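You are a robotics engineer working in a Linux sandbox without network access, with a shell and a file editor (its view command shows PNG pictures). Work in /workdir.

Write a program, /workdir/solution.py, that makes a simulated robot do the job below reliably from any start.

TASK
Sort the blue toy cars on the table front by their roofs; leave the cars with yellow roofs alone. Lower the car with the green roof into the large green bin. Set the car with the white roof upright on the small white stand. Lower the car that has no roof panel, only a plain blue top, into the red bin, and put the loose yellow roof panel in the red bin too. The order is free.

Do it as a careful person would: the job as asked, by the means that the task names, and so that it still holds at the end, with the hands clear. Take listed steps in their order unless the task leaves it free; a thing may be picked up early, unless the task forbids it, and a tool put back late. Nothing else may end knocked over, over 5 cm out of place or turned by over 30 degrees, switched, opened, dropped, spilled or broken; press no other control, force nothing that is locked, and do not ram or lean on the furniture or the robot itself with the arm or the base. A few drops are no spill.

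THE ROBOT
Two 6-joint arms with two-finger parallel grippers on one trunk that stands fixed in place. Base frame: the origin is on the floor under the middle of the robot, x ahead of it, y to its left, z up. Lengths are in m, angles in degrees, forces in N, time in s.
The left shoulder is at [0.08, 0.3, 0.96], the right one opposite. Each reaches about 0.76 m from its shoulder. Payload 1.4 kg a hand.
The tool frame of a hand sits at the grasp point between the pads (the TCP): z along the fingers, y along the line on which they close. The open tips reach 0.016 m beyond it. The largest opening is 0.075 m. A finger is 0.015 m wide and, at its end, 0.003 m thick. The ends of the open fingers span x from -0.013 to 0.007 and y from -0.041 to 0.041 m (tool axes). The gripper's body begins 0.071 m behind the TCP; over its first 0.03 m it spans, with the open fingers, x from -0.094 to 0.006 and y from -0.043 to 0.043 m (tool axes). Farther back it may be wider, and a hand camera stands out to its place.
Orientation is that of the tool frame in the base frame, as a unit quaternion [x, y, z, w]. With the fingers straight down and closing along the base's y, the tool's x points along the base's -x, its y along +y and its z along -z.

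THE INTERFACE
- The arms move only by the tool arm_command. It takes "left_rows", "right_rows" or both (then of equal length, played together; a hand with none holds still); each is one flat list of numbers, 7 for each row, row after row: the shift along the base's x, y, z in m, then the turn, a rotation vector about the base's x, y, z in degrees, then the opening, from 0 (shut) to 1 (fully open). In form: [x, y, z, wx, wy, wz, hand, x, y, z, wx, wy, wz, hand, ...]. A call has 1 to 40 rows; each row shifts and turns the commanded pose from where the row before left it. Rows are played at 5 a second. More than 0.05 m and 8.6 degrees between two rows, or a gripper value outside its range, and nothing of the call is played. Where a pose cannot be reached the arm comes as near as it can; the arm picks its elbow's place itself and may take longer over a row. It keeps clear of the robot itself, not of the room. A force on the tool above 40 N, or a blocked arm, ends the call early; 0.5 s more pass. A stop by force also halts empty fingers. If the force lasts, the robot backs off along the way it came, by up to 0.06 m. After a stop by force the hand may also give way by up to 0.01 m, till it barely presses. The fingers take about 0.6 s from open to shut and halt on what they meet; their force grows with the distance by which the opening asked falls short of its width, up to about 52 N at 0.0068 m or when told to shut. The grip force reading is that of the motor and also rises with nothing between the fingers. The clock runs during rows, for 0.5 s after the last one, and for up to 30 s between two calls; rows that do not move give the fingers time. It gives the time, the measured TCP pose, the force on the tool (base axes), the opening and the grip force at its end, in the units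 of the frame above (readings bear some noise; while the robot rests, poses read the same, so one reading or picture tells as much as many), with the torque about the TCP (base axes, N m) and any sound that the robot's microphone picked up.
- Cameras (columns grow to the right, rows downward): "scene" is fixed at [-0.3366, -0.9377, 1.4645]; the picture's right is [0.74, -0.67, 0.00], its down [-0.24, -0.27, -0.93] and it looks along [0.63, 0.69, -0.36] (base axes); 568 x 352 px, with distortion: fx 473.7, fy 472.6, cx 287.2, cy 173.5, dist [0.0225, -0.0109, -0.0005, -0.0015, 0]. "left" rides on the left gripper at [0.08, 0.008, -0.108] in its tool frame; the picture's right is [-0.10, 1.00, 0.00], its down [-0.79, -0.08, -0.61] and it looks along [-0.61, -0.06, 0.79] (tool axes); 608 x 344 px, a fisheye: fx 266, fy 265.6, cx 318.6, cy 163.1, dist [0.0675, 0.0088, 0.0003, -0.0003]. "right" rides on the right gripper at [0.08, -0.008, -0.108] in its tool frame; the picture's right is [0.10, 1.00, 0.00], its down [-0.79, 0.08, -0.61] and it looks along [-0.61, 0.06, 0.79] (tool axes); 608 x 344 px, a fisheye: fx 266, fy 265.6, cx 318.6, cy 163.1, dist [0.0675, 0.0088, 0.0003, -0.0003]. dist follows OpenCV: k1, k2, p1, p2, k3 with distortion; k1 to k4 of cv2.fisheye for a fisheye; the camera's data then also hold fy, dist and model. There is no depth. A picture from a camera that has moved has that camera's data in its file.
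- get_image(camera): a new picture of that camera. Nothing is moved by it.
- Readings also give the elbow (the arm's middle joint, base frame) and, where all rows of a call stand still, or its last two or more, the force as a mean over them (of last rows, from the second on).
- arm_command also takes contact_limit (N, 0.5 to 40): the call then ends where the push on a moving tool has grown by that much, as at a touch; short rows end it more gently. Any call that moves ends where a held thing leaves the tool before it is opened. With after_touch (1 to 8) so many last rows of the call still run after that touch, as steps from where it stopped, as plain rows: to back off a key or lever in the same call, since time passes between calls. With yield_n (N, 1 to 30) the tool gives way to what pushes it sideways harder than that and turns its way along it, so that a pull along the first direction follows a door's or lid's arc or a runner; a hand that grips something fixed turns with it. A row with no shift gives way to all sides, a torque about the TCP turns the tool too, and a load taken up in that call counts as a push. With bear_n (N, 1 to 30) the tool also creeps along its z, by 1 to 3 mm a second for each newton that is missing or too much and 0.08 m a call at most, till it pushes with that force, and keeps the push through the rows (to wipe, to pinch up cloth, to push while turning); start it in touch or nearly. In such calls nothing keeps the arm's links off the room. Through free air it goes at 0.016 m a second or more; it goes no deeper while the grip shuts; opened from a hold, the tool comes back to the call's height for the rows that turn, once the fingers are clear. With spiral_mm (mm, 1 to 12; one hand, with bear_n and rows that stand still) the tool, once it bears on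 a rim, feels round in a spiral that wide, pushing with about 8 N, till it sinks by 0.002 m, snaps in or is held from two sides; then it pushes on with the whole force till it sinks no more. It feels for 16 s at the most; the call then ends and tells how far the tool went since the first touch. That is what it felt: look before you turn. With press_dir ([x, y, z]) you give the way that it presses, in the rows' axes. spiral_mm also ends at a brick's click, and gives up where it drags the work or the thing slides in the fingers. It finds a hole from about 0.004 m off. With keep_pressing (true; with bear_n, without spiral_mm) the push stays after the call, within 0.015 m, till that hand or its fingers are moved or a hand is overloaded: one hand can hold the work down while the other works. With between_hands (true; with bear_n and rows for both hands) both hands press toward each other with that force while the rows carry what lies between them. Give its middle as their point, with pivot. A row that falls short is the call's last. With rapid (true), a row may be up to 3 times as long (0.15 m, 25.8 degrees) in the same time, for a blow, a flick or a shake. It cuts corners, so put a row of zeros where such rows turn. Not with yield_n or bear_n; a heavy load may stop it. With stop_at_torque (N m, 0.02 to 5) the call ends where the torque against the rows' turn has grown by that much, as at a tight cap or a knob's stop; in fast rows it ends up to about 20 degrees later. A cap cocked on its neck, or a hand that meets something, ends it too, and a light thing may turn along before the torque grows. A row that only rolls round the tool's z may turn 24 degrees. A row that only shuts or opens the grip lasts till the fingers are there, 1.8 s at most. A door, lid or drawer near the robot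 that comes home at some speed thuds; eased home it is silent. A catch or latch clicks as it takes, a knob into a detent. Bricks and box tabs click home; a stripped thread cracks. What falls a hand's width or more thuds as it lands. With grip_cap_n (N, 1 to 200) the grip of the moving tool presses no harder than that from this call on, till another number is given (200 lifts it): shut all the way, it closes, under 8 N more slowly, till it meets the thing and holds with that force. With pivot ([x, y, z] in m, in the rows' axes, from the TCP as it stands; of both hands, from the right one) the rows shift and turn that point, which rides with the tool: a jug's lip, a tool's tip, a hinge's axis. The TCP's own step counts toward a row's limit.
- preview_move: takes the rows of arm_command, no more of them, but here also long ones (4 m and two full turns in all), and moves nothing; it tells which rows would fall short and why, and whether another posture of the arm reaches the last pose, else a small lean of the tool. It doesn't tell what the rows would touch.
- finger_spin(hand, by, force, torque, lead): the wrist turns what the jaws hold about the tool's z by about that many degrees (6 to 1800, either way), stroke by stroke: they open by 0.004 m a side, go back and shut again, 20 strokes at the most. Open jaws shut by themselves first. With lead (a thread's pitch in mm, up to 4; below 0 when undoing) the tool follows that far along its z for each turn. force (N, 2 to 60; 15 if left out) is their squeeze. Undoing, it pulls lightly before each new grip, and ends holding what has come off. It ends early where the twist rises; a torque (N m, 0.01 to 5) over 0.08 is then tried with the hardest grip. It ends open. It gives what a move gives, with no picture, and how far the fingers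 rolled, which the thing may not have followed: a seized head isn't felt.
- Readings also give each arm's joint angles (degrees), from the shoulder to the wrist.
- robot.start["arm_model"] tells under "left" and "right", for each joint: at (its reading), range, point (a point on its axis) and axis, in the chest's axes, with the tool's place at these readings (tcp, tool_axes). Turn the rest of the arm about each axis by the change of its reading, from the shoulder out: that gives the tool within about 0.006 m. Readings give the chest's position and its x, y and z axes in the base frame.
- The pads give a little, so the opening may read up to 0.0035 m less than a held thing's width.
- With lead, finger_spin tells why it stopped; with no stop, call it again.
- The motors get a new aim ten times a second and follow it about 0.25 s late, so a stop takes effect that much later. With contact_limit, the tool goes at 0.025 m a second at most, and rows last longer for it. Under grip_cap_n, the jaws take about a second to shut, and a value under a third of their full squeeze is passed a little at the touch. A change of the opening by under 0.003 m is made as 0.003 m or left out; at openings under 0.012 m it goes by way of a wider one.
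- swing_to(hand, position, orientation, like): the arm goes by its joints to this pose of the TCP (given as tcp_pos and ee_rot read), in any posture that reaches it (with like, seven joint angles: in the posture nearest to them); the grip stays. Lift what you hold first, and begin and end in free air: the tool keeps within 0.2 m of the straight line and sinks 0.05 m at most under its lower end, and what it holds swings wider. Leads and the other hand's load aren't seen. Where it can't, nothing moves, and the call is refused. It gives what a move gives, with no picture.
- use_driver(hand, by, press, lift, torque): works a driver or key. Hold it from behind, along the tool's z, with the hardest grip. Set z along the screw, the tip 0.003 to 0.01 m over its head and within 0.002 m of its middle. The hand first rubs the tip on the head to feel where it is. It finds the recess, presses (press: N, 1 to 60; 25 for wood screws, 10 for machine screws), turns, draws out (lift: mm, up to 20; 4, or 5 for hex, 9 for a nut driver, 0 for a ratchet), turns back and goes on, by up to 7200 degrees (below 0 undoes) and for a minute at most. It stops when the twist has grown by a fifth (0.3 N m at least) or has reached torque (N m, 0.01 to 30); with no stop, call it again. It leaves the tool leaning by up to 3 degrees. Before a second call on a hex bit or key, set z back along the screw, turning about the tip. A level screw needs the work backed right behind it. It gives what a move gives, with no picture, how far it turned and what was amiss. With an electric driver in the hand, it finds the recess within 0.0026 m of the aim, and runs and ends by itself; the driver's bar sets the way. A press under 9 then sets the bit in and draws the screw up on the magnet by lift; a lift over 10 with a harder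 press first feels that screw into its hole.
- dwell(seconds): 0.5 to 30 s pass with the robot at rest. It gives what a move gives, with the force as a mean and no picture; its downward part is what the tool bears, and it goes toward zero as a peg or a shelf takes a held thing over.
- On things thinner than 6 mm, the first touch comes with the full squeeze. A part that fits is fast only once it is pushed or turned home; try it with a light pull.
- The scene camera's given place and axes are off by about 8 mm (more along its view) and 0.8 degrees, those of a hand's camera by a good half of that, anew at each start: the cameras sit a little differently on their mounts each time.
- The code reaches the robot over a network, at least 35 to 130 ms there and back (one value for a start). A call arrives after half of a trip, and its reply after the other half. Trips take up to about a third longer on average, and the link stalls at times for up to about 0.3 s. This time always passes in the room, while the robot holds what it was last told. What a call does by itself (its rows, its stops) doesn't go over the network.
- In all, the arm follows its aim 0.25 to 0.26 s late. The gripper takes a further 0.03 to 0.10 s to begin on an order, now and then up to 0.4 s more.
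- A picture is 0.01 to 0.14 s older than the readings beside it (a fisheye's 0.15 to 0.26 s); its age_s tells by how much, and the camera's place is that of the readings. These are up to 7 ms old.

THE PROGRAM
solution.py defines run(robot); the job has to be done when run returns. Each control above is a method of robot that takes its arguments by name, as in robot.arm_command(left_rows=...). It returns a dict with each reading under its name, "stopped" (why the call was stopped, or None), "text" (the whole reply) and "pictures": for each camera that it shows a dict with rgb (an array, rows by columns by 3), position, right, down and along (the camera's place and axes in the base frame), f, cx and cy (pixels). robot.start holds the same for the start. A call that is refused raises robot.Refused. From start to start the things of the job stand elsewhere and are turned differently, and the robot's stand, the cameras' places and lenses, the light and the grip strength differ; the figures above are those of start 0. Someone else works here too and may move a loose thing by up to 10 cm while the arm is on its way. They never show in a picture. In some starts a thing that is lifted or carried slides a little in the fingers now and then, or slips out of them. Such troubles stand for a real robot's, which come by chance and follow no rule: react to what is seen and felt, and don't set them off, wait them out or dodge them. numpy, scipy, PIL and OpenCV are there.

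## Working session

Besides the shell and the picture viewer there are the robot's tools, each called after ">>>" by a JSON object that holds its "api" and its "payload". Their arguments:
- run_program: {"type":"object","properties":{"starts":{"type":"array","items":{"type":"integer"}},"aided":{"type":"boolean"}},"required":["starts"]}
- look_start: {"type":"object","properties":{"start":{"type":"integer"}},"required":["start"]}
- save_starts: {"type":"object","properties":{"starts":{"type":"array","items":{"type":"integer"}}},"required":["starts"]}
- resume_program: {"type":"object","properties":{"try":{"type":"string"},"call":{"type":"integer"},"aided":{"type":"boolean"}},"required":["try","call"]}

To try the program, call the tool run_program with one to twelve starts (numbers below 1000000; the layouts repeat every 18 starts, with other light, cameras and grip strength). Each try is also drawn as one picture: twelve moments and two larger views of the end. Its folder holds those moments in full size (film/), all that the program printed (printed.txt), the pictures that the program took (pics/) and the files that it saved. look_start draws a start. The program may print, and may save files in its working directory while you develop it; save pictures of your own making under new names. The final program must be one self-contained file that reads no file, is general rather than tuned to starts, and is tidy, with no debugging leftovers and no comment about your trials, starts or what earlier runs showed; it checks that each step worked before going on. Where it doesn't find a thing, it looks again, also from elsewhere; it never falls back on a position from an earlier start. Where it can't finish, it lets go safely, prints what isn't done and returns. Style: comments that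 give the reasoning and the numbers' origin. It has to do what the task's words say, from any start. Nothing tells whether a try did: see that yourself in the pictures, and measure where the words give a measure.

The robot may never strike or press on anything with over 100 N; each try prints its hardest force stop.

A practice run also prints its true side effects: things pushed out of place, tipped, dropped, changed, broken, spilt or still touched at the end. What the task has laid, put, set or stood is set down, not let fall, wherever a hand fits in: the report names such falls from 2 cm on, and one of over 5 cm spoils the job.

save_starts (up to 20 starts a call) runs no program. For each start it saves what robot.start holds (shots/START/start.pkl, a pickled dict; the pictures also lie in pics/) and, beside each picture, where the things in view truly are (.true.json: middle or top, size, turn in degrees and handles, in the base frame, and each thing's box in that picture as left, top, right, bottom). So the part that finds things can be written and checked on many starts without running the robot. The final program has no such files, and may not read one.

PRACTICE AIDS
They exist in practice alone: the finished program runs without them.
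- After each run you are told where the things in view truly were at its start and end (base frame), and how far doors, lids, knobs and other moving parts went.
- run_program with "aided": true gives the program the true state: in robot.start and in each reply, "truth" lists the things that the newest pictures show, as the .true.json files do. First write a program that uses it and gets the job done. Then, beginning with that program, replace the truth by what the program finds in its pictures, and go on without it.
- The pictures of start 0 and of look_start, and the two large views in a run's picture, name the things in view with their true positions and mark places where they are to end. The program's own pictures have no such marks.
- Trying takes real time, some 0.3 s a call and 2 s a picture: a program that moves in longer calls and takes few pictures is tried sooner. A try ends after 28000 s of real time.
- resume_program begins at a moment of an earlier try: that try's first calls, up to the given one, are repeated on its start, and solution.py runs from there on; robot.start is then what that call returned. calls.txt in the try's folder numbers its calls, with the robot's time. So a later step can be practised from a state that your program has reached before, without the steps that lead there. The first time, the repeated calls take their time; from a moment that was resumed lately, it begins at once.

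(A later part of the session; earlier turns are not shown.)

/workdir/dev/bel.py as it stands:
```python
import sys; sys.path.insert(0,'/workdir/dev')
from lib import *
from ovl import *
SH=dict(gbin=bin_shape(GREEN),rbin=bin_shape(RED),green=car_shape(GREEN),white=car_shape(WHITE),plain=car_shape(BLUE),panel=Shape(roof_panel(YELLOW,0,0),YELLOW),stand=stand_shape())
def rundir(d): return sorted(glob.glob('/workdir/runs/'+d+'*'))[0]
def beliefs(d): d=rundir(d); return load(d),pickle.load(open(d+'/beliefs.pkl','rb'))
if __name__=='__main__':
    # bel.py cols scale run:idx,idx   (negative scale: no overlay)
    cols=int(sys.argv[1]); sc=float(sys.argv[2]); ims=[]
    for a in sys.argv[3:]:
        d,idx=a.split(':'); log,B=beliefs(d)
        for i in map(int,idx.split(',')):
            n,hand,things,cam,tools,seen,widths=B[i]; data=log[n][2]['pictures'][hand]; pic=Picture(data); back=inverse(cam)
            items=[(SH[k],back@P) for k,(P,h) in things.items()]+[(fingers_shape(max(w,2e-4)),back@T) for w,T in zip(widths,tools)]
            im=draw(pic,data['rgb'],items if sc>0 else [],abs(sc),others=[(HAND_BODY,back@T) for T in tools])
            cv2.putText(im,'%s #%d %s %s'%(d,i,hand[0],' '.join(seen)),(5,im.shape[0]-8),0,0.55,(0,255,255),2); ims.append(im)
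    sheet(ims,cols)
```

```bash
cd /workdir && cat src/80_job*
```

```text
# ---------------------------------------------------------------- the job

# The first looks of each hand: distance from its shoulder, height over the bench, heading (outward), lean.
SURVEY = [(0.22, 0.28, 20, 24), (0.26, 0.29, -15, 30), (0.36, 0.27, -45, 33), (0.48, 0.22, -28, 43)]
TOO_COSTLY = 400  # a plan of this cost grazes something or drops its load by more than 4 cm
DETOUR = 30  # the cost that is put on setting a thing down on the way
EMPTY = 0.02  # fingers that are nearer than this hold nothing: the narrowest grip is 45 mm
ATTEMPTS = 7  # for each thing


class Job:
    def __init__(self, robot):
        world = self.world = World(robot)
        # The panel goes in before the car, which would leave it no room on the bin's floor.
        self.homes = {world.green_car: world.green_bin, world.panel: world.red_bin,
                      world.plain_car: world.red_bin, world.white_car: world.stand}
        self.laid = set()  # what the hands have set down at its home, rather than lost there
        self.done = set()  # what a look has shown at its home

    def go(self, arm, q, pace=1.0):
        arm.follow(Room(self.world, arm).route(q), pace)

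    def make_way(self, arm):
        if np.abs(arm.q - arm.rest).max() > 3 * DEG:
            self.go(arm, arm.rest, 1.5)

    def survey(self):
        world = self.world
        for arm in world.arms:  # a hand may begin low among the things, so it first goes straight up
            arm.follow([q for q in Room(world, arm).rise(arm.q) if world.tool(arm, q)[2, 3] < BENCH + 0.2]
                       + [arm.rest])
        for arm in world.arms:
            side = np.sign(arm.points[0, 1])
            for reach, height, heading, lean in SURVEY:
                heading *= side * DEG
                x, y = arm.points[0, :2] + reach * np.array([np.cos(heading), np.sin(heading)])
                arm.follow(world.postures_for(arm, leaning(x, y, BENCH + height, heading, lean * DEG)[None])[0], 1.5)
                world.look(arm)
            arm.follow([arm.rest], 1.5)

    def nearer_arm(self, point):
        return self.world.arms[int(point[1] < 0)]

    def look_at(self, point, distance, arm):
        self.make_way(self.world.other(arm))
        self.go(arm, Room(self.world, arm).viewpoint(point, distance), 1.5)
        return self.world.look(arm)

    def find(self, thing):
        """Looks along the bench front until the thing shows, beginning where it was last.
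        Returns the arm that saw it."""
        spots = np.array([(x, y, BENCH) for x in (0.45, 0.65) for y in np.arange(-0.45, 0.5, 0.15)])
        looks = [(spot, 0.28, self.nearer_arm(spot)) for spot in spots]
        if thing.last_place is not None:
            spot, arm = thing.last_place, self.nearer_arm(thing.last_place)
            looks.sort(key=lambda look: norm(look[0] - spot))
            looks = [(spot, 0.3, arm), (spot, 0.3, self.world.other(arm))] + looks
        for look in looks:
            if thing in self.look_at(*look):
                return look[2]
        raise Trouble(f'{thing.name} was not found')

    def lose(self, thing):
        thing.last_place = np.append(self.world.pose(thing)[:2, 3], BENCH)
        thing.base = thing.holder = None

    def inspect(self, thing):
        """A close look, so that what follows rests on where the thing is now. Returns the arm that took it."""
        world = self.world
        if thing.base is not None:
            is_bin = thing in (world.green_bin, world.red_bin)
            for distance in (0.34, 0.42) if is_bin else (0.25, 0.32):
                point = world.pose(thing)[:3, 3]
                arm = self.nearer_arm(point)
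                if thing in self.look_at(point, distance, arm) or is_bin and world.bin_shows(arm, thing):
                    return arm
            self.lose(thing)
        return self.find(thing)

    def check(self, thing):
        """Fresh looks at the thing and its home. Tells whether it is there."""
        world, home = self.world, self.homes[thing]
        if home is world.stand:
            if not world.lies_at(thing, home):
                self.inspect(home)
            self.inspect(thing)
            seat = inverse(site_in(world, home).frame) @ world.pose(thing)
            return norm(seat[:3, 3]) < 12 * MM and abs(seat[1, 0]) < 8 * DEG and norm(seat[:2, 2]) < 6 * DEG
        arm = self.inspect(home)
        if (thing.base is None or world.lies_at(thing, home)) and world.shows_inside(arm, home, thing):
            return True
        if thing is world.panel:
            self.uncover_panel()
        self.inspect(thing)
        return world.lies_at(thing, home)

    def sort(self, thing):
        """One attempt to bring the thing to its home."""
        world, home = self.world, self.homes[thing]
        direct = best_plan(world, thing, exactly(world.pose(thing)), site_in(world, home))
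        if direct.cost > DETOUR + 15:
            first, cost, place = self.detour(thing, home)
            if cost + DETOUR < min(direct.cost, TOO_COSTLY):
                self.move(thing, first, place=place)
                direct = best_plan(world, thing, exactly(world.pose(thing)), site_in(world, home))
        self.move(thing, direct, home)

    def detour(self, thing, home):
        """A place on the bench from which the home is easy to reach: the plan to get there, the cost of
        both legs, and the place."""
        world = self.world
        second = best_plan(world, thing, site_on_bench(world), site_in(world, home))
        if second.arm is None:
            return second, np.inf, None
        place = world.at_rest(thing, world.tool(second.arm, second.postures[0]) @ inverse(second.grasp))
        first = best_plan(world, thing, exactly(world.pose(thing)), site_on_bench(world, place))
        return first, first.cost + second.cost, place

    def uncover_panel(self):
        """The car with no roof may stand over the panel. Then it is set aside first."""
        world, car, panel = self.world, self.world.plain_car, self.world.panel
        if car in self.done or panel.last_place is not None or panel.taken:
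            return
        self.inspect(car)
        if panel.base is not None:
            corners = moved(inverse(world.pose(car)) @ world.pose(panel), panel.shape.corners)
            if car.shape.distance(corners).min() > 15 * MM:
                return
        first, _, place = self.detour(car, world.red_bin)
        was = world.pose(car)[:3, 3]
        self.move(car, first, place=place)
        panel.last_place = was

    def move(self, thing, plan, home=None, place=None):
        """Carries the thing as planned, to its home or to a place on the bench."""
        if plan.cost > TOO_COSTLY:
            raise Trouble(f'no safe way was found to move {thing.name}')
        world, arm = self.world, plan.arm
        helper = world.other(arm)
        if home is world.stand:  # the car hides the stand from its own hand's camera, so the other hand watches
            self.make_way(arm)
            room = Room(world, helper)
            for q in np.linspace(*plan.postures, 4):
                room.avoid(arm, q)
                room.avoid(arm, Room(world, arm, alone=True).above(q, 0.15))
            self.go(helper, room.viewpoint(world.pose(home)[:3, 3] + [0, 0, 0.04], 0.25, aside=0.15), 1.5)
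            world.look(helper)
        else:
            self.make_way(helper)
        self.take(thing, plan)
        self.set_down(thing, plan.postures[1], home, place)

    def approach(self, arm, q, refit, watch, stages):
        """Comes down on the posture q by stages (height, tolerance). At each, watch() takes pictures and
        refit() adapts the posture to them; the stage is repeated until the hand is where it should be."""
        world, scale = self.world, np.array([1, 1, 1, 0.06, 0.06, 0.06])
        q = refit(q)
        for height, within in stages:
            for _ in range(5):
                self.go(arm, Room(world, arm).above(q, height), 1 if height > 0.04 else 0.6)
                arm.settle(within / 2)
                watch(height)
                q = refit(q)
                off = norm(gap(world.tool(arm, Room(world, arm).above(q, height)), world.tool(arm)) * scale)
                if off < within:
                    break
            if off > 2 * within:
                raise Trouble(f'the {arm.hand} hand did not get into place')
        return q

    def take(self, thing, plan):
        """Comes down around the thing, shuts the fingers and lifts it a little."""
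        world, arm, planned = self.world, plan.arm, self.world.pose(thing)

        def refit(q):
            q, cost = posture_to_take(world, thing, plan, q)
            change = gap(world.pose(thing), planned)
            if cost > TOO_COSTLY or norm(change[:3]) > 0.025 or norm(change[3:]) > 12 * DEG:
                raise Trouble(f'{thing.name} has moved')
            return q

        def watch(height):
            if thing not in world.look(arm) and not world.in_bin(thing):  # a bin's wall may hide it
                raise Trouble(f'{thing.name} is not where it was')
        arm.grip(1.0)
        arm.sink(self.approach(arm, plan.postures[0], refit, watch, [(0.05, 10 * MM), (9 * MM, 3 * MM)]))
        arm.grip(0.0)
        if abs(arm.width - plan.grip.width) > 6 * MM:
            arm.grip(1.0)
            raise Trouble(f'the fingers missed {thing.name}')
        thing.taken = world.pose(thing), arm.q
        self.laid.discard(thing)
        world.put(thing, inverse(world.tool(arm)) @ world.pose(thing), SLID, arm)
        arm.weight, arm.weight_at = thing.weight, moved(thing.base, thing.shape.middle[None])[0]
        self.go(arm, Room(world, arm).above(arm.q, 0.025), 0.5)
        self.check_hold(thing)
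        if plan.grip.tips(inverse(world.grasp(thing)))[:, 2].min() > 5 * MM:
            raise Trouble(f'the fingers have too little of {thing.name}')

    def check_hold(self, thing):
        """The opening tells that the thing is still there, the picture how it hangs. The panel may show
        no more than its edge, but is too small for that to matter, and a bin's wall may hide the load."""
        world = self.world
        seen = thing in world.look(thing.holder)
        if thing.holder.width < EMPTY or not (seen or thing is world.panel or world.in_bin(thing)):
            raise Trouble(f'{thing.name} is not in the hand as it should be')

    def check_bin(self, arm, home):
        """The bin may have been moved meanwhile. If the load hides it, the other hand has a look."""
        world, helper = self.world, self.world.other(arm)
        if not world.bin_shows(arm, home):
            self.go(helper, Room(world, helper).viewpoint(world.pose(home)[:3, 3], 0.4), 1.5)
            world.look(helper)
            there = world.bin_shows(helper, home)
            self.make_way(helper)
            if not there:
                raise Trouble(f'{home.name} is not where it was')

    def set_down(self, thing, q, home=None, place=None):
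        """Lowers the held thing into or onto its home, or else onto the bench near the place."""
        world, arm = self.world, thing.holder
        into_bin = home in (world.green_bin, world.red_bin)

        def site():
            return site_in(world, home) if home else site_on_bench(world, place)

        def refit(q):
            q, cost = posture_to_set_down(world, thing, site(), q)
            if cost > TOO_COSTLY / 4:
                q, cost = min((q, cost), posture_to_set_down(world, thing, site()), key=lambda pair: pair[1])
            if cost > TOO_COSTLY:
                raise Trouble(f'{thing.name} cannot be set down as it is held')
            return q

        def watch(height):
            self.check_hold(thing)
            if into_bin and height > 0.1:
                self.check_bin(arm, home)
            if home is world.stand:
                world.look(world.other(arm))
        if home is world.stand:
            stages = [(0.05, 10 * MM), (12 * MM, 2 * MM)]
        else:
            stages = [(0.14, 15 * MM)] * into_bin + [(0.02, 6 * MM)]
        self.let_go(thing, self.approach(arm, q, refit, watch, stages), site())
        if home:
            self.laid.add(thing)
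        if thing not in world.look(arm) and not home:
            self.inspect(thing)

    def let_go(self, thing, q, site):
        """The thing goes down till it touches, and 2 mm more: the soft arm makes under 2 N of that."""
        world, arm = self.world, thing.holder
        tool = world.tool(arm, q)
        lowest = moved(tool @ world.grasp(thing), thing.shape.corners)[:, 2].min() - thing.shape.low[2]
        tool[2, 3] -= lowest - site.frame[2, 3] + 2 * MM
        down = minimise(lambda x: joined(gap(tool, world.tool(arm, x)) * LEVER / MM, (x - q) / DEG), [q], 4)[0][0]
        arm.follow([down], 0.3)
        arm.weight = 0.0  # the support bears it now; else the arm would spring up as the fingers open
        arm.follow([down])
        world.look(arm)
        arm.grip(min(1.0, (arm.width + site.opening) / OPEN))
        world.put(thing, world.at_rest(thing, world.pose(thing)), thing.seated + 1.5 * NUDGED)
        self.go(arm, Room(world, arm, but=thing).above(arm.q, 0.04), 0.5)

    def free_hands(self):
        """After trouble: notes what has slipped out, and puts what is still held back where it came from."""
        world = self.world
        for arm in world.arms:
            thing = world.held_by(arm)
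            if thing:
                arm.grip(0.0)  # a stop halts the fingers; shutting them anew tells whether they still hold it
            if thing and arm.width < EMPTY:
                arm.weight = 0.0
                self.lose(thing)
                arm.follow([Room(world, arm).above(arm.q, 0.06)], 0.5)
                arm.grip(1.0)
            elif thing:
                self.make_way(world.other(arm))
                pose, q = thing.taken
                site = Site(pose, 6, 8, 1.5, 0.5)
                for _ in range(2):
                    q = posture_to_set_down(world, thing, site, q)[0]
                    self.go(arm, Room(world, arm).above(q, 0.025), 0.7)
                    arm.settle()
                    world.look(arm)
                self.let_go(thing, posture_to_set_down(world, thing, site, q)[0], site)

    def attempt(self, step, *arguments):
        """Tries a step. Tells whether it went through."""
        try:
            step(*arguments)
        except Trouble as trouble:
            print(trouble)
            return False
        return True

    def withdraw(self):
        """Empties the hands and draws the arms back. One arm may be in the other's way, hence two rounds."""
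        for _ in range(2):
            self.attempt(self.free_hands)
            for arm in self.world.arms:
                if not self.world.held_by(arm):
                    self.attempt(self.make_way, arm)

    def advance(self, thing, may_move):
        if self.check(thing):
            self.done.add(thing)
        elif may_move:
            self.sort(thing)

    def run(self):
        self.attempt(self.survey)
        for thing in self.homes:
            for left in range(ATTEMPTS, -1, -1):
                if thing in self.done or any(each.holder for each in self.homes):
                    break
                if not self.attempt(self.advance, thing, left > 0):
                    self.withdraw()
        self.withdraw()
        for thing, home in self.homes.items():
            if thing not in self.done:
                print(f'NOT done: {thing.name} has not been brought to {home.name}')
            elif thing not in self.laid:
                print(f'NOT done as asked: {thing.name} got to {home.name} without being set down there')
            else:
                print(f'Done: {thing.name} has been set down in its place, {home.name}')


def run(robot):
    Job(robot).run()
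```

>>> {"api": "run_program", "payload": {"starts": [58,64,55,19,67,73], "aided": true}}

```text
start 58: the program ran to its end; ended at 384 s after 215 calls; force stops 0; side effects: car was dropped, not set down; toy car was let fall 10 cm into its place; picture: runs/027_start58/film.png
truly, at the start (base frame, m): toy car middle [0.475, -0.095, 0.885], turned -90.0 degrees; good parts bin middle [0.505, -0.25, 0.912], turned -90.0 degrees; toy car middle [0.475, -0.42, 0.885], turned -90.0 degrees; car stand top [0.687, 0.042, 0.888], turned -35.0 degrees; toy car middle [0.481, 0.142, 0.885], turned 5.0 degrees; reject bin middle [0.474, 0.431, 0.912], turned 1.0 degrees; car roof middle [0.488, 0.06, 0.853], turned -90.0 degrees; rear right wheel middle [0.44, 0.189, 0.867], turned to 0.4 degrees (shut 0.0, open 360.0); front left wheel middle [0.426, -0.457, 0.867], turned to 0.0 degrees (shut 0.0, open 360.0); rear left wheel middle [0.513, 0.196, 0.867], turned to 0.4 degrees (shut 0.0, open 360.0); car roof middle [0.492, -0.42, 0.911], turned -90.0 degrees; front right wheel middle [0.449, 0.089, 0.867], turned to 0.4 degrees (shut 0.0, open 360.0); rear left wheel middle [0.526, -0.457, 0.867], turned to 0.0 degrees (shut 0.0, open 360.0); front left wheel middle [0.522, 0.096, 0.867], turned to 0.4 degrees (shut 0.0, open 360.0); car roof middle [0.532, 0.611, 0.933], turned -90.0 degrees; toy car middle [0.519, 0.612, 0.904], turned -90.0 degrees
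truly, at the end (base frame, m): toy car middle [0.503, -0.253, 0.889], turned -98.0 degrees; good parts bin middle [0.505, -0.25, 0.912], turned -90.0 degrees; toy car middle [0.688, 0.04, 0.915], turned -35.0 degrees; car stand top [0.687, 0.042, 0.888], turned -35.0 degrees; toy car middle [0.482, 0.403, 0.889], turned -178.0 degrees; reject bin middle [0.476, 0.431, 0.912], turned 1.0 degrees; front left wheel middle [0.449, -0.283, 0.871], turned to 0.3 degrees (shut 0.0, open 360.0); car roof middle [0.52, -0.256, 0.915], turned -98.0 degrees; rear left wheel middle [0.548, -0.297, 0.871], turned to 0.0 degrees (shut 0.0, open 360.0); car roof middle [0.532, 0.611, 0.933], turned -90.0 degrees; spare screw middle [0.62, -0.376, 0.858], turned 10.0 degrees
truly, parts that move: rear right wheel turns from 0 (shut) to 360 (open) degrees: 0.4 at the start, -473.3 to 1.5 on the way, -3 at the end; front left wheel turns from 0 (shut) to 360 (open) degrees: 0 at the start, 0 to 0 on the way, 0 at the end; rear left wheel turns from 0 (shut) to 360 (open) degrees: 0.4 at the start, 0.4 to 0.4 on the way, 0.4 at the end; front right wheel turns from 0 (shut) to 360 (open) degrees: 0.4 at the start, -276.4 to 22.3 on the way, -2.4 at the end; rear left wheel turns from 0 (shut) to 360 (open) degrees: 0 at the start, 0 to 0 on the way, 0 at the end; front left wheel turns from 0 (shut) to 360 (open) degrees: 0.4 at the start, 0.4 to 0.4 on the way, 0.4 at the end; front left wheel turns from 0 (shut) to 360 (open) degrees: 0 at the start, -0.9 to 0 on the way, -0.9 at the end; front right wheel turns from 0 (shut) to 360 (open) degrees: 0.4 at the start, 0.4 to 1.2 on the way, 1.2 at the end
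the left arm was stopped: stopped in row 11 (left hand): the held thing left the tool; the commanded pose is now the measured one
the left arm was stopped: stopped in row 11 (left hand): the held thing left the tool; the commanded pose is now the measured one
Done: the car with the green roof has been set down in its place, the green bin
Done: the loose yellow roof panel has been set down in its place, the red bin
NOT done as asked: the car with no roof panel got to the red bin without being set down there
Done: the car with the white roof has been set down in its place, the white stand

start 64: the program ran to its end; ended at 299 s after 200 calls; force stops 0; side effects: none; picture: runs/027_start64/film.png
truly, at the start (base frame, m): toy car middle [0.475, -0.095, 0.885], turned -90.0 degrees; good parts bin middle [0.505, -0.25, 0.912], turned -90.0 degrees; toy car middle [0.475, -0.42, 0.885], turned -90.0 degrees; car stand top [0.687, 0.042, 0.888], turned -35.0 degrees; toy car middle [0.479, 0.158, 0.885], turned 54.0 degrees; reject bin middle [0.593, 0.416, 0.912], turned -69.0 degrees; car roof middle [0.486, 0.058, 0.853], turned -90.0 degrees; rear right wheel middle [0.416, 0.158, 0.867], turned to -20.0 degrees (shut 0.0, open 360.0); front left wheel middle [0.426, -0.457, 0.867], turned to 0.0 degrees (shut 0.0, open 360.0); car roof middle [0.492, -0.42, 0.911], turned -90.0 degrees; front right wheel middle [0.498, 0.1, 0.867], turned to -24.7 degrees (shut 0.0, open 360.0); rear left wheel middle [0.526, -0.457, 0.867], turned to 0.0 degrees (shut 0.0, open 360.0); front left wheel middle [0.473, 0.575, 0.878], turned to 0.1 degrees (shut 0.0, open 360.0); bonnet screw middle [0.485, 0.612, 0.907], turned -90.0 degrees; car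 roof middle [0.532, 0.611, 0.933], turned -90.0 degrees; toy car middle [0.519, 0.612, 0.904], turned -90.0 degrees
truly, at the end (base frame, m): toy car middle [0.51, -0.251, 0.889], turned -98.0 degrees; good parts bin middle [0.505, -0.25, 0.912], turned -90.0 degrees; toy car middle [0.685, 0.04, 0.915], turned -36.0 degrees; car stand top [0.687, 0.042, 0.888], turned -35.0 degrees; toy car middle [0.599, 0.425, 0.889], turned 114.0 degrees; reject bin middle [0.593, 0.416, 0.912], turned -69.0 degrees; front left wheel middle [0.456, -0.281, 0.871], turned to 0.2 degrees (shut 0.0, open 360.0); car roof middle [0.527, -0.254, 0.915], turned -98.0 degrees; rear left wheel middle [0.555, -0.295, 0.871], turned to 0.4 degrees (shut 0.0, open 360.0); front left wheel middle [0.473, 0.575, 0.878], turned to 0.1 degrees (shut 0.0, open 360.0); spare screw middle [0.62, -0.376, 0.858], turned 10.0 degrees; car roof middle [0.532, 0.611, 0.933], turned -90.0 degrees
truly, parts that move: rear right wheel turns from 0 (shut) to 360 (open) degrees: -20 at the start, -20 to 8.4 on the way, 2.7 at the end; front left wheel turns from 0 (shut) to 360 (open) degrees: 0 at the start, 0 to 0 on the way, 0 at the end; front right wheel turns from 0 (shut) to 360 (open) degrees: -24.7 at the start, -24.7 to 0.7 on the way, -0.9 at the end; rear left wheel turns from 0 (shut) to 360 (open) degrees: 0 at the start, -16.5 to 0.4 on the way, 0.4 at the end; front left wheel turns from 0 (shut) to 360 (open) degrees: 0.1 at the start, 0.1 to 0.1 on the way, 0.1 at the end; front left wheel turns from 0 (shut) to 360 (open) degrees: 0 at the start, 0 to 0 on the way, 0 at the end; front right wheel turns from 0 (shut) to 360 (open) degrees: 0 at the start, 0 to 0 on the way, 0 at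 the end; front right wheel turns from 0 (shut) to 360 (open) degrees: -24.7 at the start, -24.7 to -24.7 on the way, -24.7 at the end
Done: the car with the green roof has been set down in its place, the green bin
Done: the loose yellow roof panel has been set down in its place, the red bin
Done: the car with no roof panel has been set down in its place, the red bin
Done: the car with the white roof has been set down in its place, the white stand

start 55: the program ran to its end; ended at 416 s after 237 calls; force stops 0; side effects: none; picture: runs/027_start55/film.png
truly, at the start (base frame, m): toy car middle [0.575, -0.095, 0.885], turned -90.0 degrees; good parts bin middle [0.604, -0.255, 0.912], turned 90.0 degrees; toy car middle [0.575, -0.42, 0.885], turned -90.0 degrees; car stand top [0.787, 0.042, 0.888], turned -35.0 degrees; toy car middle [0.561, 0.118, 0.888], turned -24.0 degrees; reject bin middle [0.682, 0.392, 0.912], turned 44.0 degrees; car roof middle [0.588, 0.06, 0.853], turned -90.0 degrees; rear right wheel middle [0.548, 0.179, 0.867], turned to -4.7 degrees (shut 0.0, open 360.0); roof screw middle [0.572, 0.142, 0.914], turned -24.0 degrees; front right wheel middle [0.507, 0.088, 0.873], turned to -0.7 degrees (shut 0.0, open 360.0); bonnet screw middle [0.548, 0.089, 0.899], turned -24.0 degrees; rear left wheel middle [0.615, 0.149, 0.867], turned to -0.9 degrees (shut 0.0, open 360.0); front left wheel middle [0.526, -0.457, 0.867], turned to 0.0 degrees (shut 0.0, open 360.0); front left wheel middle [0.574, 0.058, 0.873], turned to 11.6 degrees (shut 0.0, open 360.0); bonnet screw middle [0.542, -0.095, 0.893], turned -90.0 degrees; car roof middle [0.592, -0.42, 0.911], turned -90.0 degrees
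truly, at the end (base frame, m): toy car middle [0.587, -0.265, 0.889], turned -88.0 degrees; good parts bin middle [0.604, -0.255, 0.912], turned 90.0 degrees; toy car middle [0.787, 0.042, 0.915], turned -34.0 degrees; car stand top [0.787, 0.042, 0.888], turned -35.0 degrees; toy car middle [0.682, 0.407, 0.889], turned -132.0 degrees; reject bin middle [0.682, 0.392, 0.912], turned 44.0 degrees; car roof middle [0.604, -0.265, 0.915], turned -88.0 degrees
truly, parts that move: rear right wheel turns from 0 (shut) to 360 (open) degrees: -4.7 at the start, -9 to 0 on the way, -3.4 at the end; front right wheel turns from 0 (shut) to 360 (open) degrees: -0.7 at the start, -5.4 to 16.8 on the way, 16.8 at the end; rear left wheel turns from 0 (shut) to 360 (open) degrees: -0.9 at the start, -5.1 to 85.3 on the way, 0.4 at the end; front left wheel turns from 0 (shut) to 360 (open) degrees: 0 at the start, 0 to 0 on the way, 0 at the end; front left wheel turns from 0 (shut) to 360 (open) degrees: 11.6 at the start, 11.6 to 11.6 on the way, 11.6 at the end; front left wheel turns from 0 (shut) to 360 (open) degrees: 0 at the start, -3.2 to 117.1 on the way, 6.7 at the end; rear right wheel turns from 0 (shut) to 360 (open) degrees: 0 at the start, 0 to 0 on the way, 0 at the end; rear right wheel turns from 0 (shut) to 360 (open) degrees: -4.7 at the start, -4.7 to -4.7 on the way, -4.7 at the end
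Done: the car with the green roof has been set down in its place, the green bin
Done: the loose yellow roof panel has been set down in its place, the red bin
Done: the car with no roof panel has been set down in its place, the red bin
Done: the car with the white roof has been set down in its place, the white stand

start 19: the program ran to its end; ended at 396 s after 213 calls; force stops 0; side effects: car was dropped, not set down; toy car was let fall 8 cm into its place; picture: runs/027_start19/film.png
truly, at the start (base frame, m): toy car middle [0.575, -0.095, 0.885], turned -90.0 degrees; good parts bin middle [0.604, -0.255, 0.912], turned 90.0 degrees; toy car middle [0.575, -0.42, 0.885], turned -90.0 degrees; car stand top [0.787, 0.042, 0.888], turned -35.0 degrees; toy car middle [0.561, 0.118, 0.888], turned -24.0 degrees; reject bin middle [0.682, 0.392, 0.912], turned 44.0 degrees; car roof middle [0.588, 0.06, 0.853], turned -90.0 degrees; rear right wheel middle [0.548, 0.179, 0.867], turned to -4.7 degrees (shut 0.0, open 360.0); roof screw middle [0.572, 0.142, 0.914], turned -24.0 degrees; front right wheel middle [0.507, 0.088, 0.873], turned to -0.7 degrees (shut 0.0, open 360.0); bonnet screw middle [0.548, 0.089, 0.899], turned -24.0 degrees; rear left wheel middle [0.615, 0.149, 0.867], turned to -0.9 degrees (shut 0.0, open 360.0); front left wheel middle [0.526, -0.457, 0.867], turned to 0.0 degrees (shut 0.0, open 360.0); front left wheel middle [0.574, 0.058, 0.873], turned to 11.6 degrees (shut 0.0, open 360.0); car roof middle [0.592, -0.42, 0.911], turned -90.0 degrees; bonnet screw middle [0.542, -0.095, 0.893], turned -90.0 degrees
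truly, at the end (base frame, m): toy car middle [0.604, -0.249, 0.889], turned -85.0 degrees; good parts bin middle [0.574, -0.255, 0.912], turned 95.0 degrees; toy car middle [0.788, 0.043, 0.915], turned -34.0 degrees; car stand top [0.787, 0.042, 0.888], turned -35.0 degrees; toy car middle [0.7, 0.376, 0.889], turned -165.0 degrees; reject bin middle [0.684, 0.392, 0.912], turned 44.0 degrees; car roof middle [0.621, -0.247, 0.915], turned -85.0 degrees
truly, parts that move: rear right wheel turns from 0 (shut) to 360 (open) degrees: -4.7 at the start, -278.3 to 0 on the way, -20.1 at the end; front right wheel turns from 0 (shut) to 360 (open) degrees: -0.7 at the start, -243.6 to 38.3 on the way, -2.9 at the end; rear left wheel turns from 0 (shut) to 360 (open) degrees: -0.9 at the start, -15.1 to 77.8 on the way, -1.8 at the end; front left wheel turns from 0 (shut) to 360 (open) degrees: 0 at the start, 0 to 0 on the way, 0 at the end; front left wheel turns from 0 (shut) to 360 (open) degrees: 11.6 at the start, 11.6 to 11.6 on the way, 11.6 at the end; front left wheel turns from 0 (shut) to 360 (open) degrees: 0 at the start, -1.1 to 145.7 on the way, 0.5 at the end; rear right wheel turns from 0 (shut) to 360 (open) degrees: 0 at the start, 0 to 0 on the way, 0 at the end; rear right wheel turns from 0 (shut) to 360 (open) degrees: -4.7 at the start, -4.7 to -4.7 on the way, -4.7 at the end
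the left arm was stopped: stopped in row 35 (left hand): the held thing left the tool; the commanded pose is now the measured one
Done: the car with the green roof has been set down in its place, the green bin
Done: the loose yellow roof panel has been set down in its place, the red bin
NOT done as asked: the car with no roof panel got to the red bin without being set down there
Done: the car with the white roof has been set down in its place, the white stand

start 67: the program ran to its end; ended at 275 s after 163 calls; force stops 0; side effects: none; picture: runs/027_start67/film.png
truly, at the start (base frame, m): toy car middle [0.475, -0.145, 0.885], turned -90.0 degrees; good parts bin middle [0.505, -0.3, 0.912], turned -90.0 degrees; toy car middle [0.475, -0.47, 0.885], turned -90.0 degrees; car stand top [0.687, -0.008, 0.888], turned -35.0 degrees; toy car middle [0.468, 0.162, 0.885], turned -65.0 degrees; reject bin middle [0.505, 0.394, 0.912], turned 110.0 degrees; car roof middle [0.488, 0.01, 0.853], turned -90.0 degrees; front right wheel middle [0.408, 0.175, 0.867], turned to 0.3 degrees (shut 0.0, open 360.0); front left wheel middle [0.426, -0.182, 0.867], turned to 0.0 degrees (shut 0.0, open 360.0); roof screw middle [0.499, -0.145, 0.912], turned -90.0 degrees; car roof middle [0.492, -0.145, 0.911], turned -90.0 degrees; bonnet screw middle [0.442, -0.145, 0.893], turned -90.0 degrees; car roof middle [0.492, -0.47, 0.911], turned -90.0 degrees; rear right wheel middle [0.526, -0.108, 0.867], turned to 0.0 degrees (shut 0.0, open 360.0); front left wheel middle [0.439, 0.108, 0.867], turned to 0.3 degrees (shut 0.0, open 360.0); rear right wheel middle [0.499, 0.217, 0.867], turned to 0.3 degrees (shut 0.0, open 360.0)
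truly, at the end (base frame, m): toy car middle [0.505, -0.297, 0.889], turned -82.0 degrees; good parts bin middle [0.505, -0.3, 0.912], turned -90.0 degrees; toy car middle [0.686, -0.01, 0.915], turned -36.0 degrees; reject bin middle [0.507, 0.392, 0.912], turned 109.0 degrees; car roof middle [0.522, -0.294, 0.915], turned -82.0 degrees; car roof middle [0.532, 0.561, 0.933], turned -90.0 degrees; toy car middle [0.519, 0.562, 0.904], turned -90.0 degrees
truly, parts that move: front right wheel turns from 0 (shut) to 360 (open) degrees: 0.3 at the start, -1.6 to 32.8 on the way, -1.6 at the end; front left wheel turns from 0 (shut) to 360 (open) degrees: 0 at the start, -0.7 to 0 on the way, -0.7 at the end; rear right wheel turns from 0 (shut) to 360 (open) degrees: 0 at the start, 0 to 0 on the way, 0 at the end; front left wheel turns from 0 (shut) to 360 (open) degrees: 0.3 at the start, 0.3 to 3.4 on the way, 3.4 at the end; rear right wheel turns from 0 (shut) to 360 (open) degrees: 0.3 at the start, 0.3 to 0.3 on the way, 0.3 at the end; front left wheel turns from 0 (shut) to 360 (open) degrees: 0 at the start, -0.6 to 20.9 on the way, 10.7 at the end; rear right wheel turns from 0 (shut) to 360 (open) degrees: 0 at the start, -1.1 to 7 on the way, -0.2 at the end; rear left wheel turns from 0 (shut) to 360 (open) degrees: 0 at the start, -1.9 to 1 on the way, -1.9 at the end
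Done: the car with the green roof has been set down in its place, the green bin
Done: the loose yellow roof panel has been set down in its place, the red bin
Done: the car with no roof panel has been set down in its place, the red bin
Done: the car with the white roof has been set down in its place, the white stand

start 73: the program ran to its end; ended at 358 s after 201 calls; force stops 0; side effects: none; picture: runs/027_start73/film.png
truly, at the start (base frame, m): toy car middle [0.575, -0.095, 0.885], turned -90.0 degrees; good parts bin middle [0.604, -0.255, 0.912], turned 90.0 degrees; toy car middle [0.575, -0.42, 0.885], turned -90.0 degrees; car stand top [0.787, 0.042, 0.888], turned -35.0 degrees; toy car middle [0.561, 0.118, 0.888], turned -24.0 degrees; reject bin middle [0.682, 0.392, 0.912], turned 44.0 degrees; car roof middle [0.588, 0.06, 0.853], turned -90.0 degrees; rear right wheel middle [0.548, 0.179, 0.867], turned to -4.7 degrees (shut 0.0, open 360.0); roof screw middle [0.572, 0.142, 0.914], turned -24.0 degrees; front right wheel middle [0.507, 0.088, 0.873], turned to -0.7 degrees (shut 0.0, open 360.0); bonnet screw middle [0.548, 0.089, 0.899], turned -24.0 degrees; rear left wheel middle [0.615, 0.149, 0.867], turned to -0.9 degrees (shut 0.0, open 360.0); front left wheel middle [0.526, -0.457, 0.867], turned to 0.0 degrees (shut 0.0, open 360.0); front left wheel middle [0.574, 0.058, 0.873], turned to 11.6 degrees (shut 0.0, open 360.0); bonnet screw middle [0.542, -0.095, 0.893], turned -90.0 degrees; car roof middle [0.592, -0.42, 0.911], turned -90.0 degrees
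truly, at the end (base frame, m): toy car middle [0.599, -0.248, 0.889], turned -85.0 degrees; good parts bin middle [0.569, -0.255, 0.912], turned 95.0 degrees; toy car middle [0.787, 0.042, 0.915], turned -33.0 degrees; car stand top [0.787, 0.042, 0.888], turned -35.0 degrees; toy car middle [0.678, 0.411, 0.889], turned -134.0 degrees; reject bin middle [0.682, 0.392, 0.912], turned 44.0 degrees; car roof middle [0.616, -0.246, 0.915], turned -85.0 degrees
truly, parts that move: rear right wheel turns from 0 (shut) to 360 (open) degrees: -4.7 at the start, -243.6 to 4.4 on the way, -4.3 at the end; front right wheel turns from 0 (shut) to 360 (open) degrees: -0.7 at the start, -166.7 to 146.6 on the way, -166.7 at the end; rear left wheel turns from 0 (shut) to 360 (open) degrees: -0.9 at the start, -244.2 to 0.3 on the way, 0 at the end; front left wheel turns from 0 (shut) to 360 (open) degrees: 0 at the start, 0 to 0 on the way, 0 at the end; front left wheel turns from 0 (shut) to 360 (open) degrees: 11.6 at the start, 11.6 to 11.6 on the way, 11.6 at the end; front left wheel turns from 0 (shut) to 360 (open) degrees: 0 at the start, -1769.8 to 11.6 on the way, 0.4 at the end; rear right wheel turns from 0 (shut) to 360 (open) degrees: 0 at the start, 0 to 0 on the way, 0 at the end; rear right wheel turns from 0 (shut) to 360 (open) degrees: -4.7 at the start, -4.7 to -4.7 on the way, -4.7 at the end
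Done: the car with the green roof has been set down in its place, the green bin
Done: the loose yellow roof panel has been set down in its place, the red bin
Done: the car with no roof panel has been set down in its place, the red bin
Done: the car with the white roof has been set down in its place, the white stand
```

```bash
cd /workdir && cat dev/trace.py; echo ------; cat dev/calls.py; echo -----; cat dev/moves.py; echo; cat runs/027_start58/trace.txt | head -120
```

```text
# ---- development only: a trace of the main steps
def _short(w): return {w.green_bin:'gbin',w.red_bin:'rbin',w.green_car:'green',w.white_car:'white',w.plain_car:'plain',w.panel:'panel',w.stand:'stand'}
_LOG=[]
def _log(*a):
    _LOG.append(' '.join(str(x) for x in a)); open('trace.txt','w').write('\n'.join(_LOG)+'\n')
_look=World.look
def look(w,arm):
    seen=_look(w,arm); S=_short(w); n=len(w.robot.log)-1
    w.robot.beliefs.append((n,arm.hand,{S[t]:(w.pose(t),t.holder and t.holder.hand) for t in w.known()},w.camera(arm),[w.tool(a) for a in w.arms],[S[t] for t in seen],[a.width for a in w.arms]))
    _log('  look#%d call %d'%(len(w.robot.beliefs)-1,n),arm.hand[0],'tcp',np.round(w.tool(arm)[:3,3],3),'w %.1f'%(arm.width/MM),*[S[t] for t in seen]); return seen
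World.look=look
_best=best_plan
def best_plan(w,thing,a,b):
    p=_best(w,thing,a,b)
    if p.arm:
        R=Room(w,p.arm,but=thing,alone=True); c=[R.hand_clearance(q,min(OPEN,p.grip.width+s.opening)).min()/MM for q,s in zip(p.postures,(a,b))]
        L=inverse(p.grip.frame)@p.grasp; _log('clear %.0f %.0f'%tuple(c),'plan',_short(w)[thing],p.arm.hand,'cost %.0f width %.0f lean %.0f'%(p.cost,p.grip.width/MM,np.arctan2(L[0,2],-L[2,2])/DEG),'bench'*a.on_bench,'->','bench'*b.on_bench)
    else: _log('plan',_short(w)[thing],None)
    return p
World.look=look
_ti=Trouble.__init__
def _tinit(s,*a): _ti(s,*a); _log('TROUBLE',*a)
Trouble.__init__=_tinit
for _n in('take','set_down'):
    def _wrap(f,n):
        def g(s,thing,*a,**k): _log(n.upper(),_short(s.world)[thing]); return f(s,thing,*a,**k)
        return g
    setattr(Job,_n,_wrap(getattr(Job,_n),_n))
------
import sys; sys.path.insert(0,'/workdir/dev')
from bel import *
log=load(rundir(sys.argv[1])); a,b=int(sys.argv[2]),int(sys.argv[3])
for i in range(a,b+1):
    n,k,r=log[i]
    if n=='get_image': print(i,'img',k['camera']); continue
    h=[x for x in HANDS if x+'_rows' in k][0]; rows=np.reshape(k[h+'_rows'],(-1,7))
    print(i,'t %.1f'%r['time'],h[0],len(rows),'rows d',(rows[:,:3].sum(0)/MM).round(1),'rot',rows[:,3:6].sum(0).round(1),'op %.2f'%rows[-1,6],'tcp',np.round(np.array(r[h+'_tcp_pos'])/MM,1),'w %.1f g %.0f'%(r[h+'_gripper_width']/MM,r[h+'_gripper_force']),'F',np.round(r[h+'_wrist_force']),(r['stopped'] or '')[:40])
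-----
import sys; sys.path.insert(0,'/workdir/dev')
from bel import *
# true and believed places of one thing over the looks: moves.py run thing a b
log,B=beliefs(sys.argv[1]); k=sys.argv[2]
for i in range(int(sys.argv[3]),min(len(B),int(sys.argv[4])+1)):
    n,hand,things,cam,tools,seen,widths=B[i]
    if k not in things: print(i,'unknown'); continue
    P=things[k][0]; c=moved(P,SH[k].middle[None])[0]
    T=[t for t in (log[n][2].get('truth') or []) if t['name']=={'gbin':'good parts bin','rbin':'reject bin','stand':'car stand','panel':'car roof'}.get(k,'toy car')]
    t=min(T,key=lambda t:norm(np.array(t.get('centre',t.get('top')))-c)) if T else None
    print(i,hand[0],k in seen,things[k][1],(c/MM).round(),'hd %.0f tilt %.0f'%(heading_of(P)/DEG,np.arccos(P[2,2])/DEG),'true',t and (np.array(t.get('centre',t.get('top')))/MM,t.get('yaw',90)-90,t.get('tilt')))

  look#0 call 4 l tcp [0.269 0.375 1.119] w 75.0 rbin plain green
  look#1 call 6 l tcp [0.305 0.235 1.14 ] w 75.0 rbin plain green
  look#2 call 8 l tcp [0.313 0.045 1.12 ] w 75.0 plain green stand
  look#3 call 10 l tcp [0.482 0.074 1.07 ] w 75.0 green stand gbin
  look#4 call 13 r tcp [ 0.267 -0.373  1.122] w 75.0 gbin green white
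  look#5 call 15 r tcp [ 0.306 -0.237  1.141] w 75.0 gbin white green plain
  look#6 call 17 r tcp [ 0.311 -0.042  1.118] w 75.0 gbin rbin green plain stand
  look#7 call 19 r tcp [ 0.486 -0.073  1.065] w 75.0 gbin rbin plain stand
  look#8 call 22 r tcp [ 0.399 -0.267  1.041] w 75.0 white green plain
  look#9 call 24 r tcp [ 0.41  -0.116  1.006] w 75.0 gbin green plain
clear 22 10 plan green right cost 7 width 57 lean 24  -> 
TAKE green
  look#10 call 27 r tcp [ 0.488 -0.093  0.968] w 75.0 gbin green plain stand panel
  look#11 call 29 r tcp [ 0.487 -0.096  0.925] w 75.0 green plain stand panel
  look#12 call 33 r tcp [ 0.487 -0.097  0.939] w 55.6 green plain stand panel
SET_DOWN green
  look#13 call 35 r tcp [ 0.515 -0.251  1.066] w 55.6 gbin green stand
  look#14 call 37 r tcp [ 0.517 -0.254  0.945] w 55.6 gbin green stand
  look#15 call 40 r tcp [ 0.514 -0.255  0.925] w 55.6 gbin green
  look#16 call 43 r tcp [ 0.513 -0.254  0.961] w 67.6 gbin green stand
  look#17 call 45 r tcp [ 0.402 -0.267  1.037] w 67.6 green white plain
  look#18 call 48 l tcp [0.432 0.363 1.047] w 75.0 rbin
  look#19 call 50 l tcp [0.423 0.17  1.009] w 75.0 rbin plain gbin
clear 47 13 plan plain left cost 3 width 52 lean 27 bench -> 
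clear 51 47 plan plain left cost 1 width 52 lean 26  -> bench
TAKE plain
  look#20 call 53 l tcp [0.478 0.165 0.966] w 75.0 plain gbin stand
  look#21 call 58 l tcp [0.478 0.164 0.924] w 75.0 plain gbin stand
  look#22 call 62 l tcp [0.479 0.162 0.943] w 50.5 plain gbin stand
SET_DOWN plain
  look#23 call 68 l tcp [ 0.457 -0.068  0.939] w 50.5 gbin plain stand panel
  look#24 call 71 l tcp [ 0.461 -0.071  0.921] w 50.5 gbin plain stand panel
  look#25 call 74 l tcp [ 0.459 -0.068  0.953] w 75.0 plain stand panel
  look#26 call 76 l tcp [0.426 0.107 1.004] w 75.0 rbin gbin plain stand panel
clear 47 16 plan panel left cost 1 width 45 lean 20  -> 
TAKE panel
  look#27 call 79 l tcp [0.488 0.067 0.916] w 75.0 stand plain panel
  look#28 call 82 l tcp [0.485 0.066 0.876] w 75.0 stand plain panel
  look#29 call 86 l tcp [0.484 0.068 0.89 ] w 43.7 stand plain panel
SET_DOWN panel
  look#30 call 88 l tcp [0.465 0.428 1.012] w 43.7 rbin panel
  look#31 call 90 l tcp [0.47  0.431 0.895] w 43.7 rbin panel
  look#32 call 93 l tcp [0.469 0.432 0.874] w 43.7 panel
  look#33 call 96 l tcp [0.465 0.431 0.912] w 55.6 rbin panel
  look#34 call 98 l tcp [0.43  0.36  1.046] w 55.6 rbin panel
  look#35 call 100 l tcp [0.431 0.362 1.046] w 55.6 rbin panel
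  look#36 call 103 r tcp [ 0.422 -0.107  1.009] w 67.6 gbin green plain
clear 46 14 plan plain left cost 16 width 52 lean 42  -> 
TAKE plain
  look#37 call 107 l tcp [ 0.456 -0.07   0.963] w 74.7 gbin plain stand
  look#38 call 115 l tcp [ 0.458 -0.07   0.925] w 74.7 gbin plain stand
  look#39 call 120 l tcp [ 0.46 -0.07  0.94] w 50.8 gbin plain stand
SET_DOWN plain
TROUBLE the left arm was stopped: stopped in row 11 (left hand): the held thing left the tool; the commanded pose is now the measured one
  look#40 call 127 l tcp [0.427 0.365 1.05 ] w 74.5 rbin panel
  look#41 call 130 r tcp [ 0.447 -0.078  1.01 ] w 67.6 green rbin stand
  look#42 call 133 l tcp [0.449 0.051 1.003] w 74.5 gbin rbin stand
  look#43 call 136 r tcp [ 0.394 -0.061  1.008] w 67.6 green rbin
  look#44 call 138 r tcp [ 0.559 -0.059  1.006] w 67.6 stand
  look#45 call 140 r tcp [ 0.365 -0.119  1.018] w 67.6 green stand white plain
clear 41 15 plan plain left cost 14 width 52 lean 19  -> 
TAKE plain
  look#46 call 144 l tcp [ 0.334 -0.092  0.965] w 74.5 gbin plain rbin green white stand
  look#47 call 149 l tcp [ 0.336 -0.086  0.917] w 74.5 gbin plain green rbin white
  look#48 call 154 l tcp [ 0.336 -0.085  0.933] w 50.5 plain gbin rbin green white
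SET_DOWN plain
  look#49 call 156 l tcp [0.455 0.427 1.081] w 50.4 rbin plain panel
TROUBLE the left arm was stopped: stopped in row 11 (left hand): the held thing left the tool; the commanded pose is now the measured one
  look#50 call 163 l tcp [0.432 0.358 1.048] w 74.7 rbin plain
  look#51 call 165 l tcp [0.589 0.085 1.   ] w 74.7 rbin stand
  look#52 call 168 r tcp [ 0.416 -0.41   1.007] w 67.6 white green stand
clear 13 30 plan white right cost 10 width 57 lean 67  -> 
  look#53 call 171 l tcp [0.599 0.19  1.014] w 74.7 rbin stand
TAKE white
  look#54 call 174 r tcp [ 0.471 -0.42   0.959] w 74.7 gbin white
  look#55 call 180 r tcp [ 0.471 -0.418  0.919] w 74.7 white gbin
  look#56 call 184 r tcp [ 0.473 -0.422  0.921] w 74.7 white gbin
  look#57 call 188 r tcp [ 0.47  -0.417  0.939] w 55.4 white gbin
SET_DOWN white
  look#58 call 190 r tcp [0.677 0.046 0.994] w 55.4 white rbin
  look#59 call 191 l tcp [0.6   0.19  1.015] w 74.7 rbin white
  look#60 call 199 r tcp [0.682 0.041 0.953] w 55.4 white rbin
  look#61 call 200 l tcp [0.6   0.191 1.014] w 74.7 rbin white
  look#62 call 204 r tcp [0.682 0.043 0.956] w 55.4 white rbin
  look#63 call 205 l tcp [0.6   0.191 1.014] w 74.7 rbin white
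  look#64 call 208 r tcp [0.685 0.044 0.944] w 55.4 stand white rbin
  look#65 call 211 r tcp [0.675 0.04  0.971] w 75.0 white rbin
  look#66 call 214 l tcp [0.6   0.09  1.002] w 74.7 stand white
```

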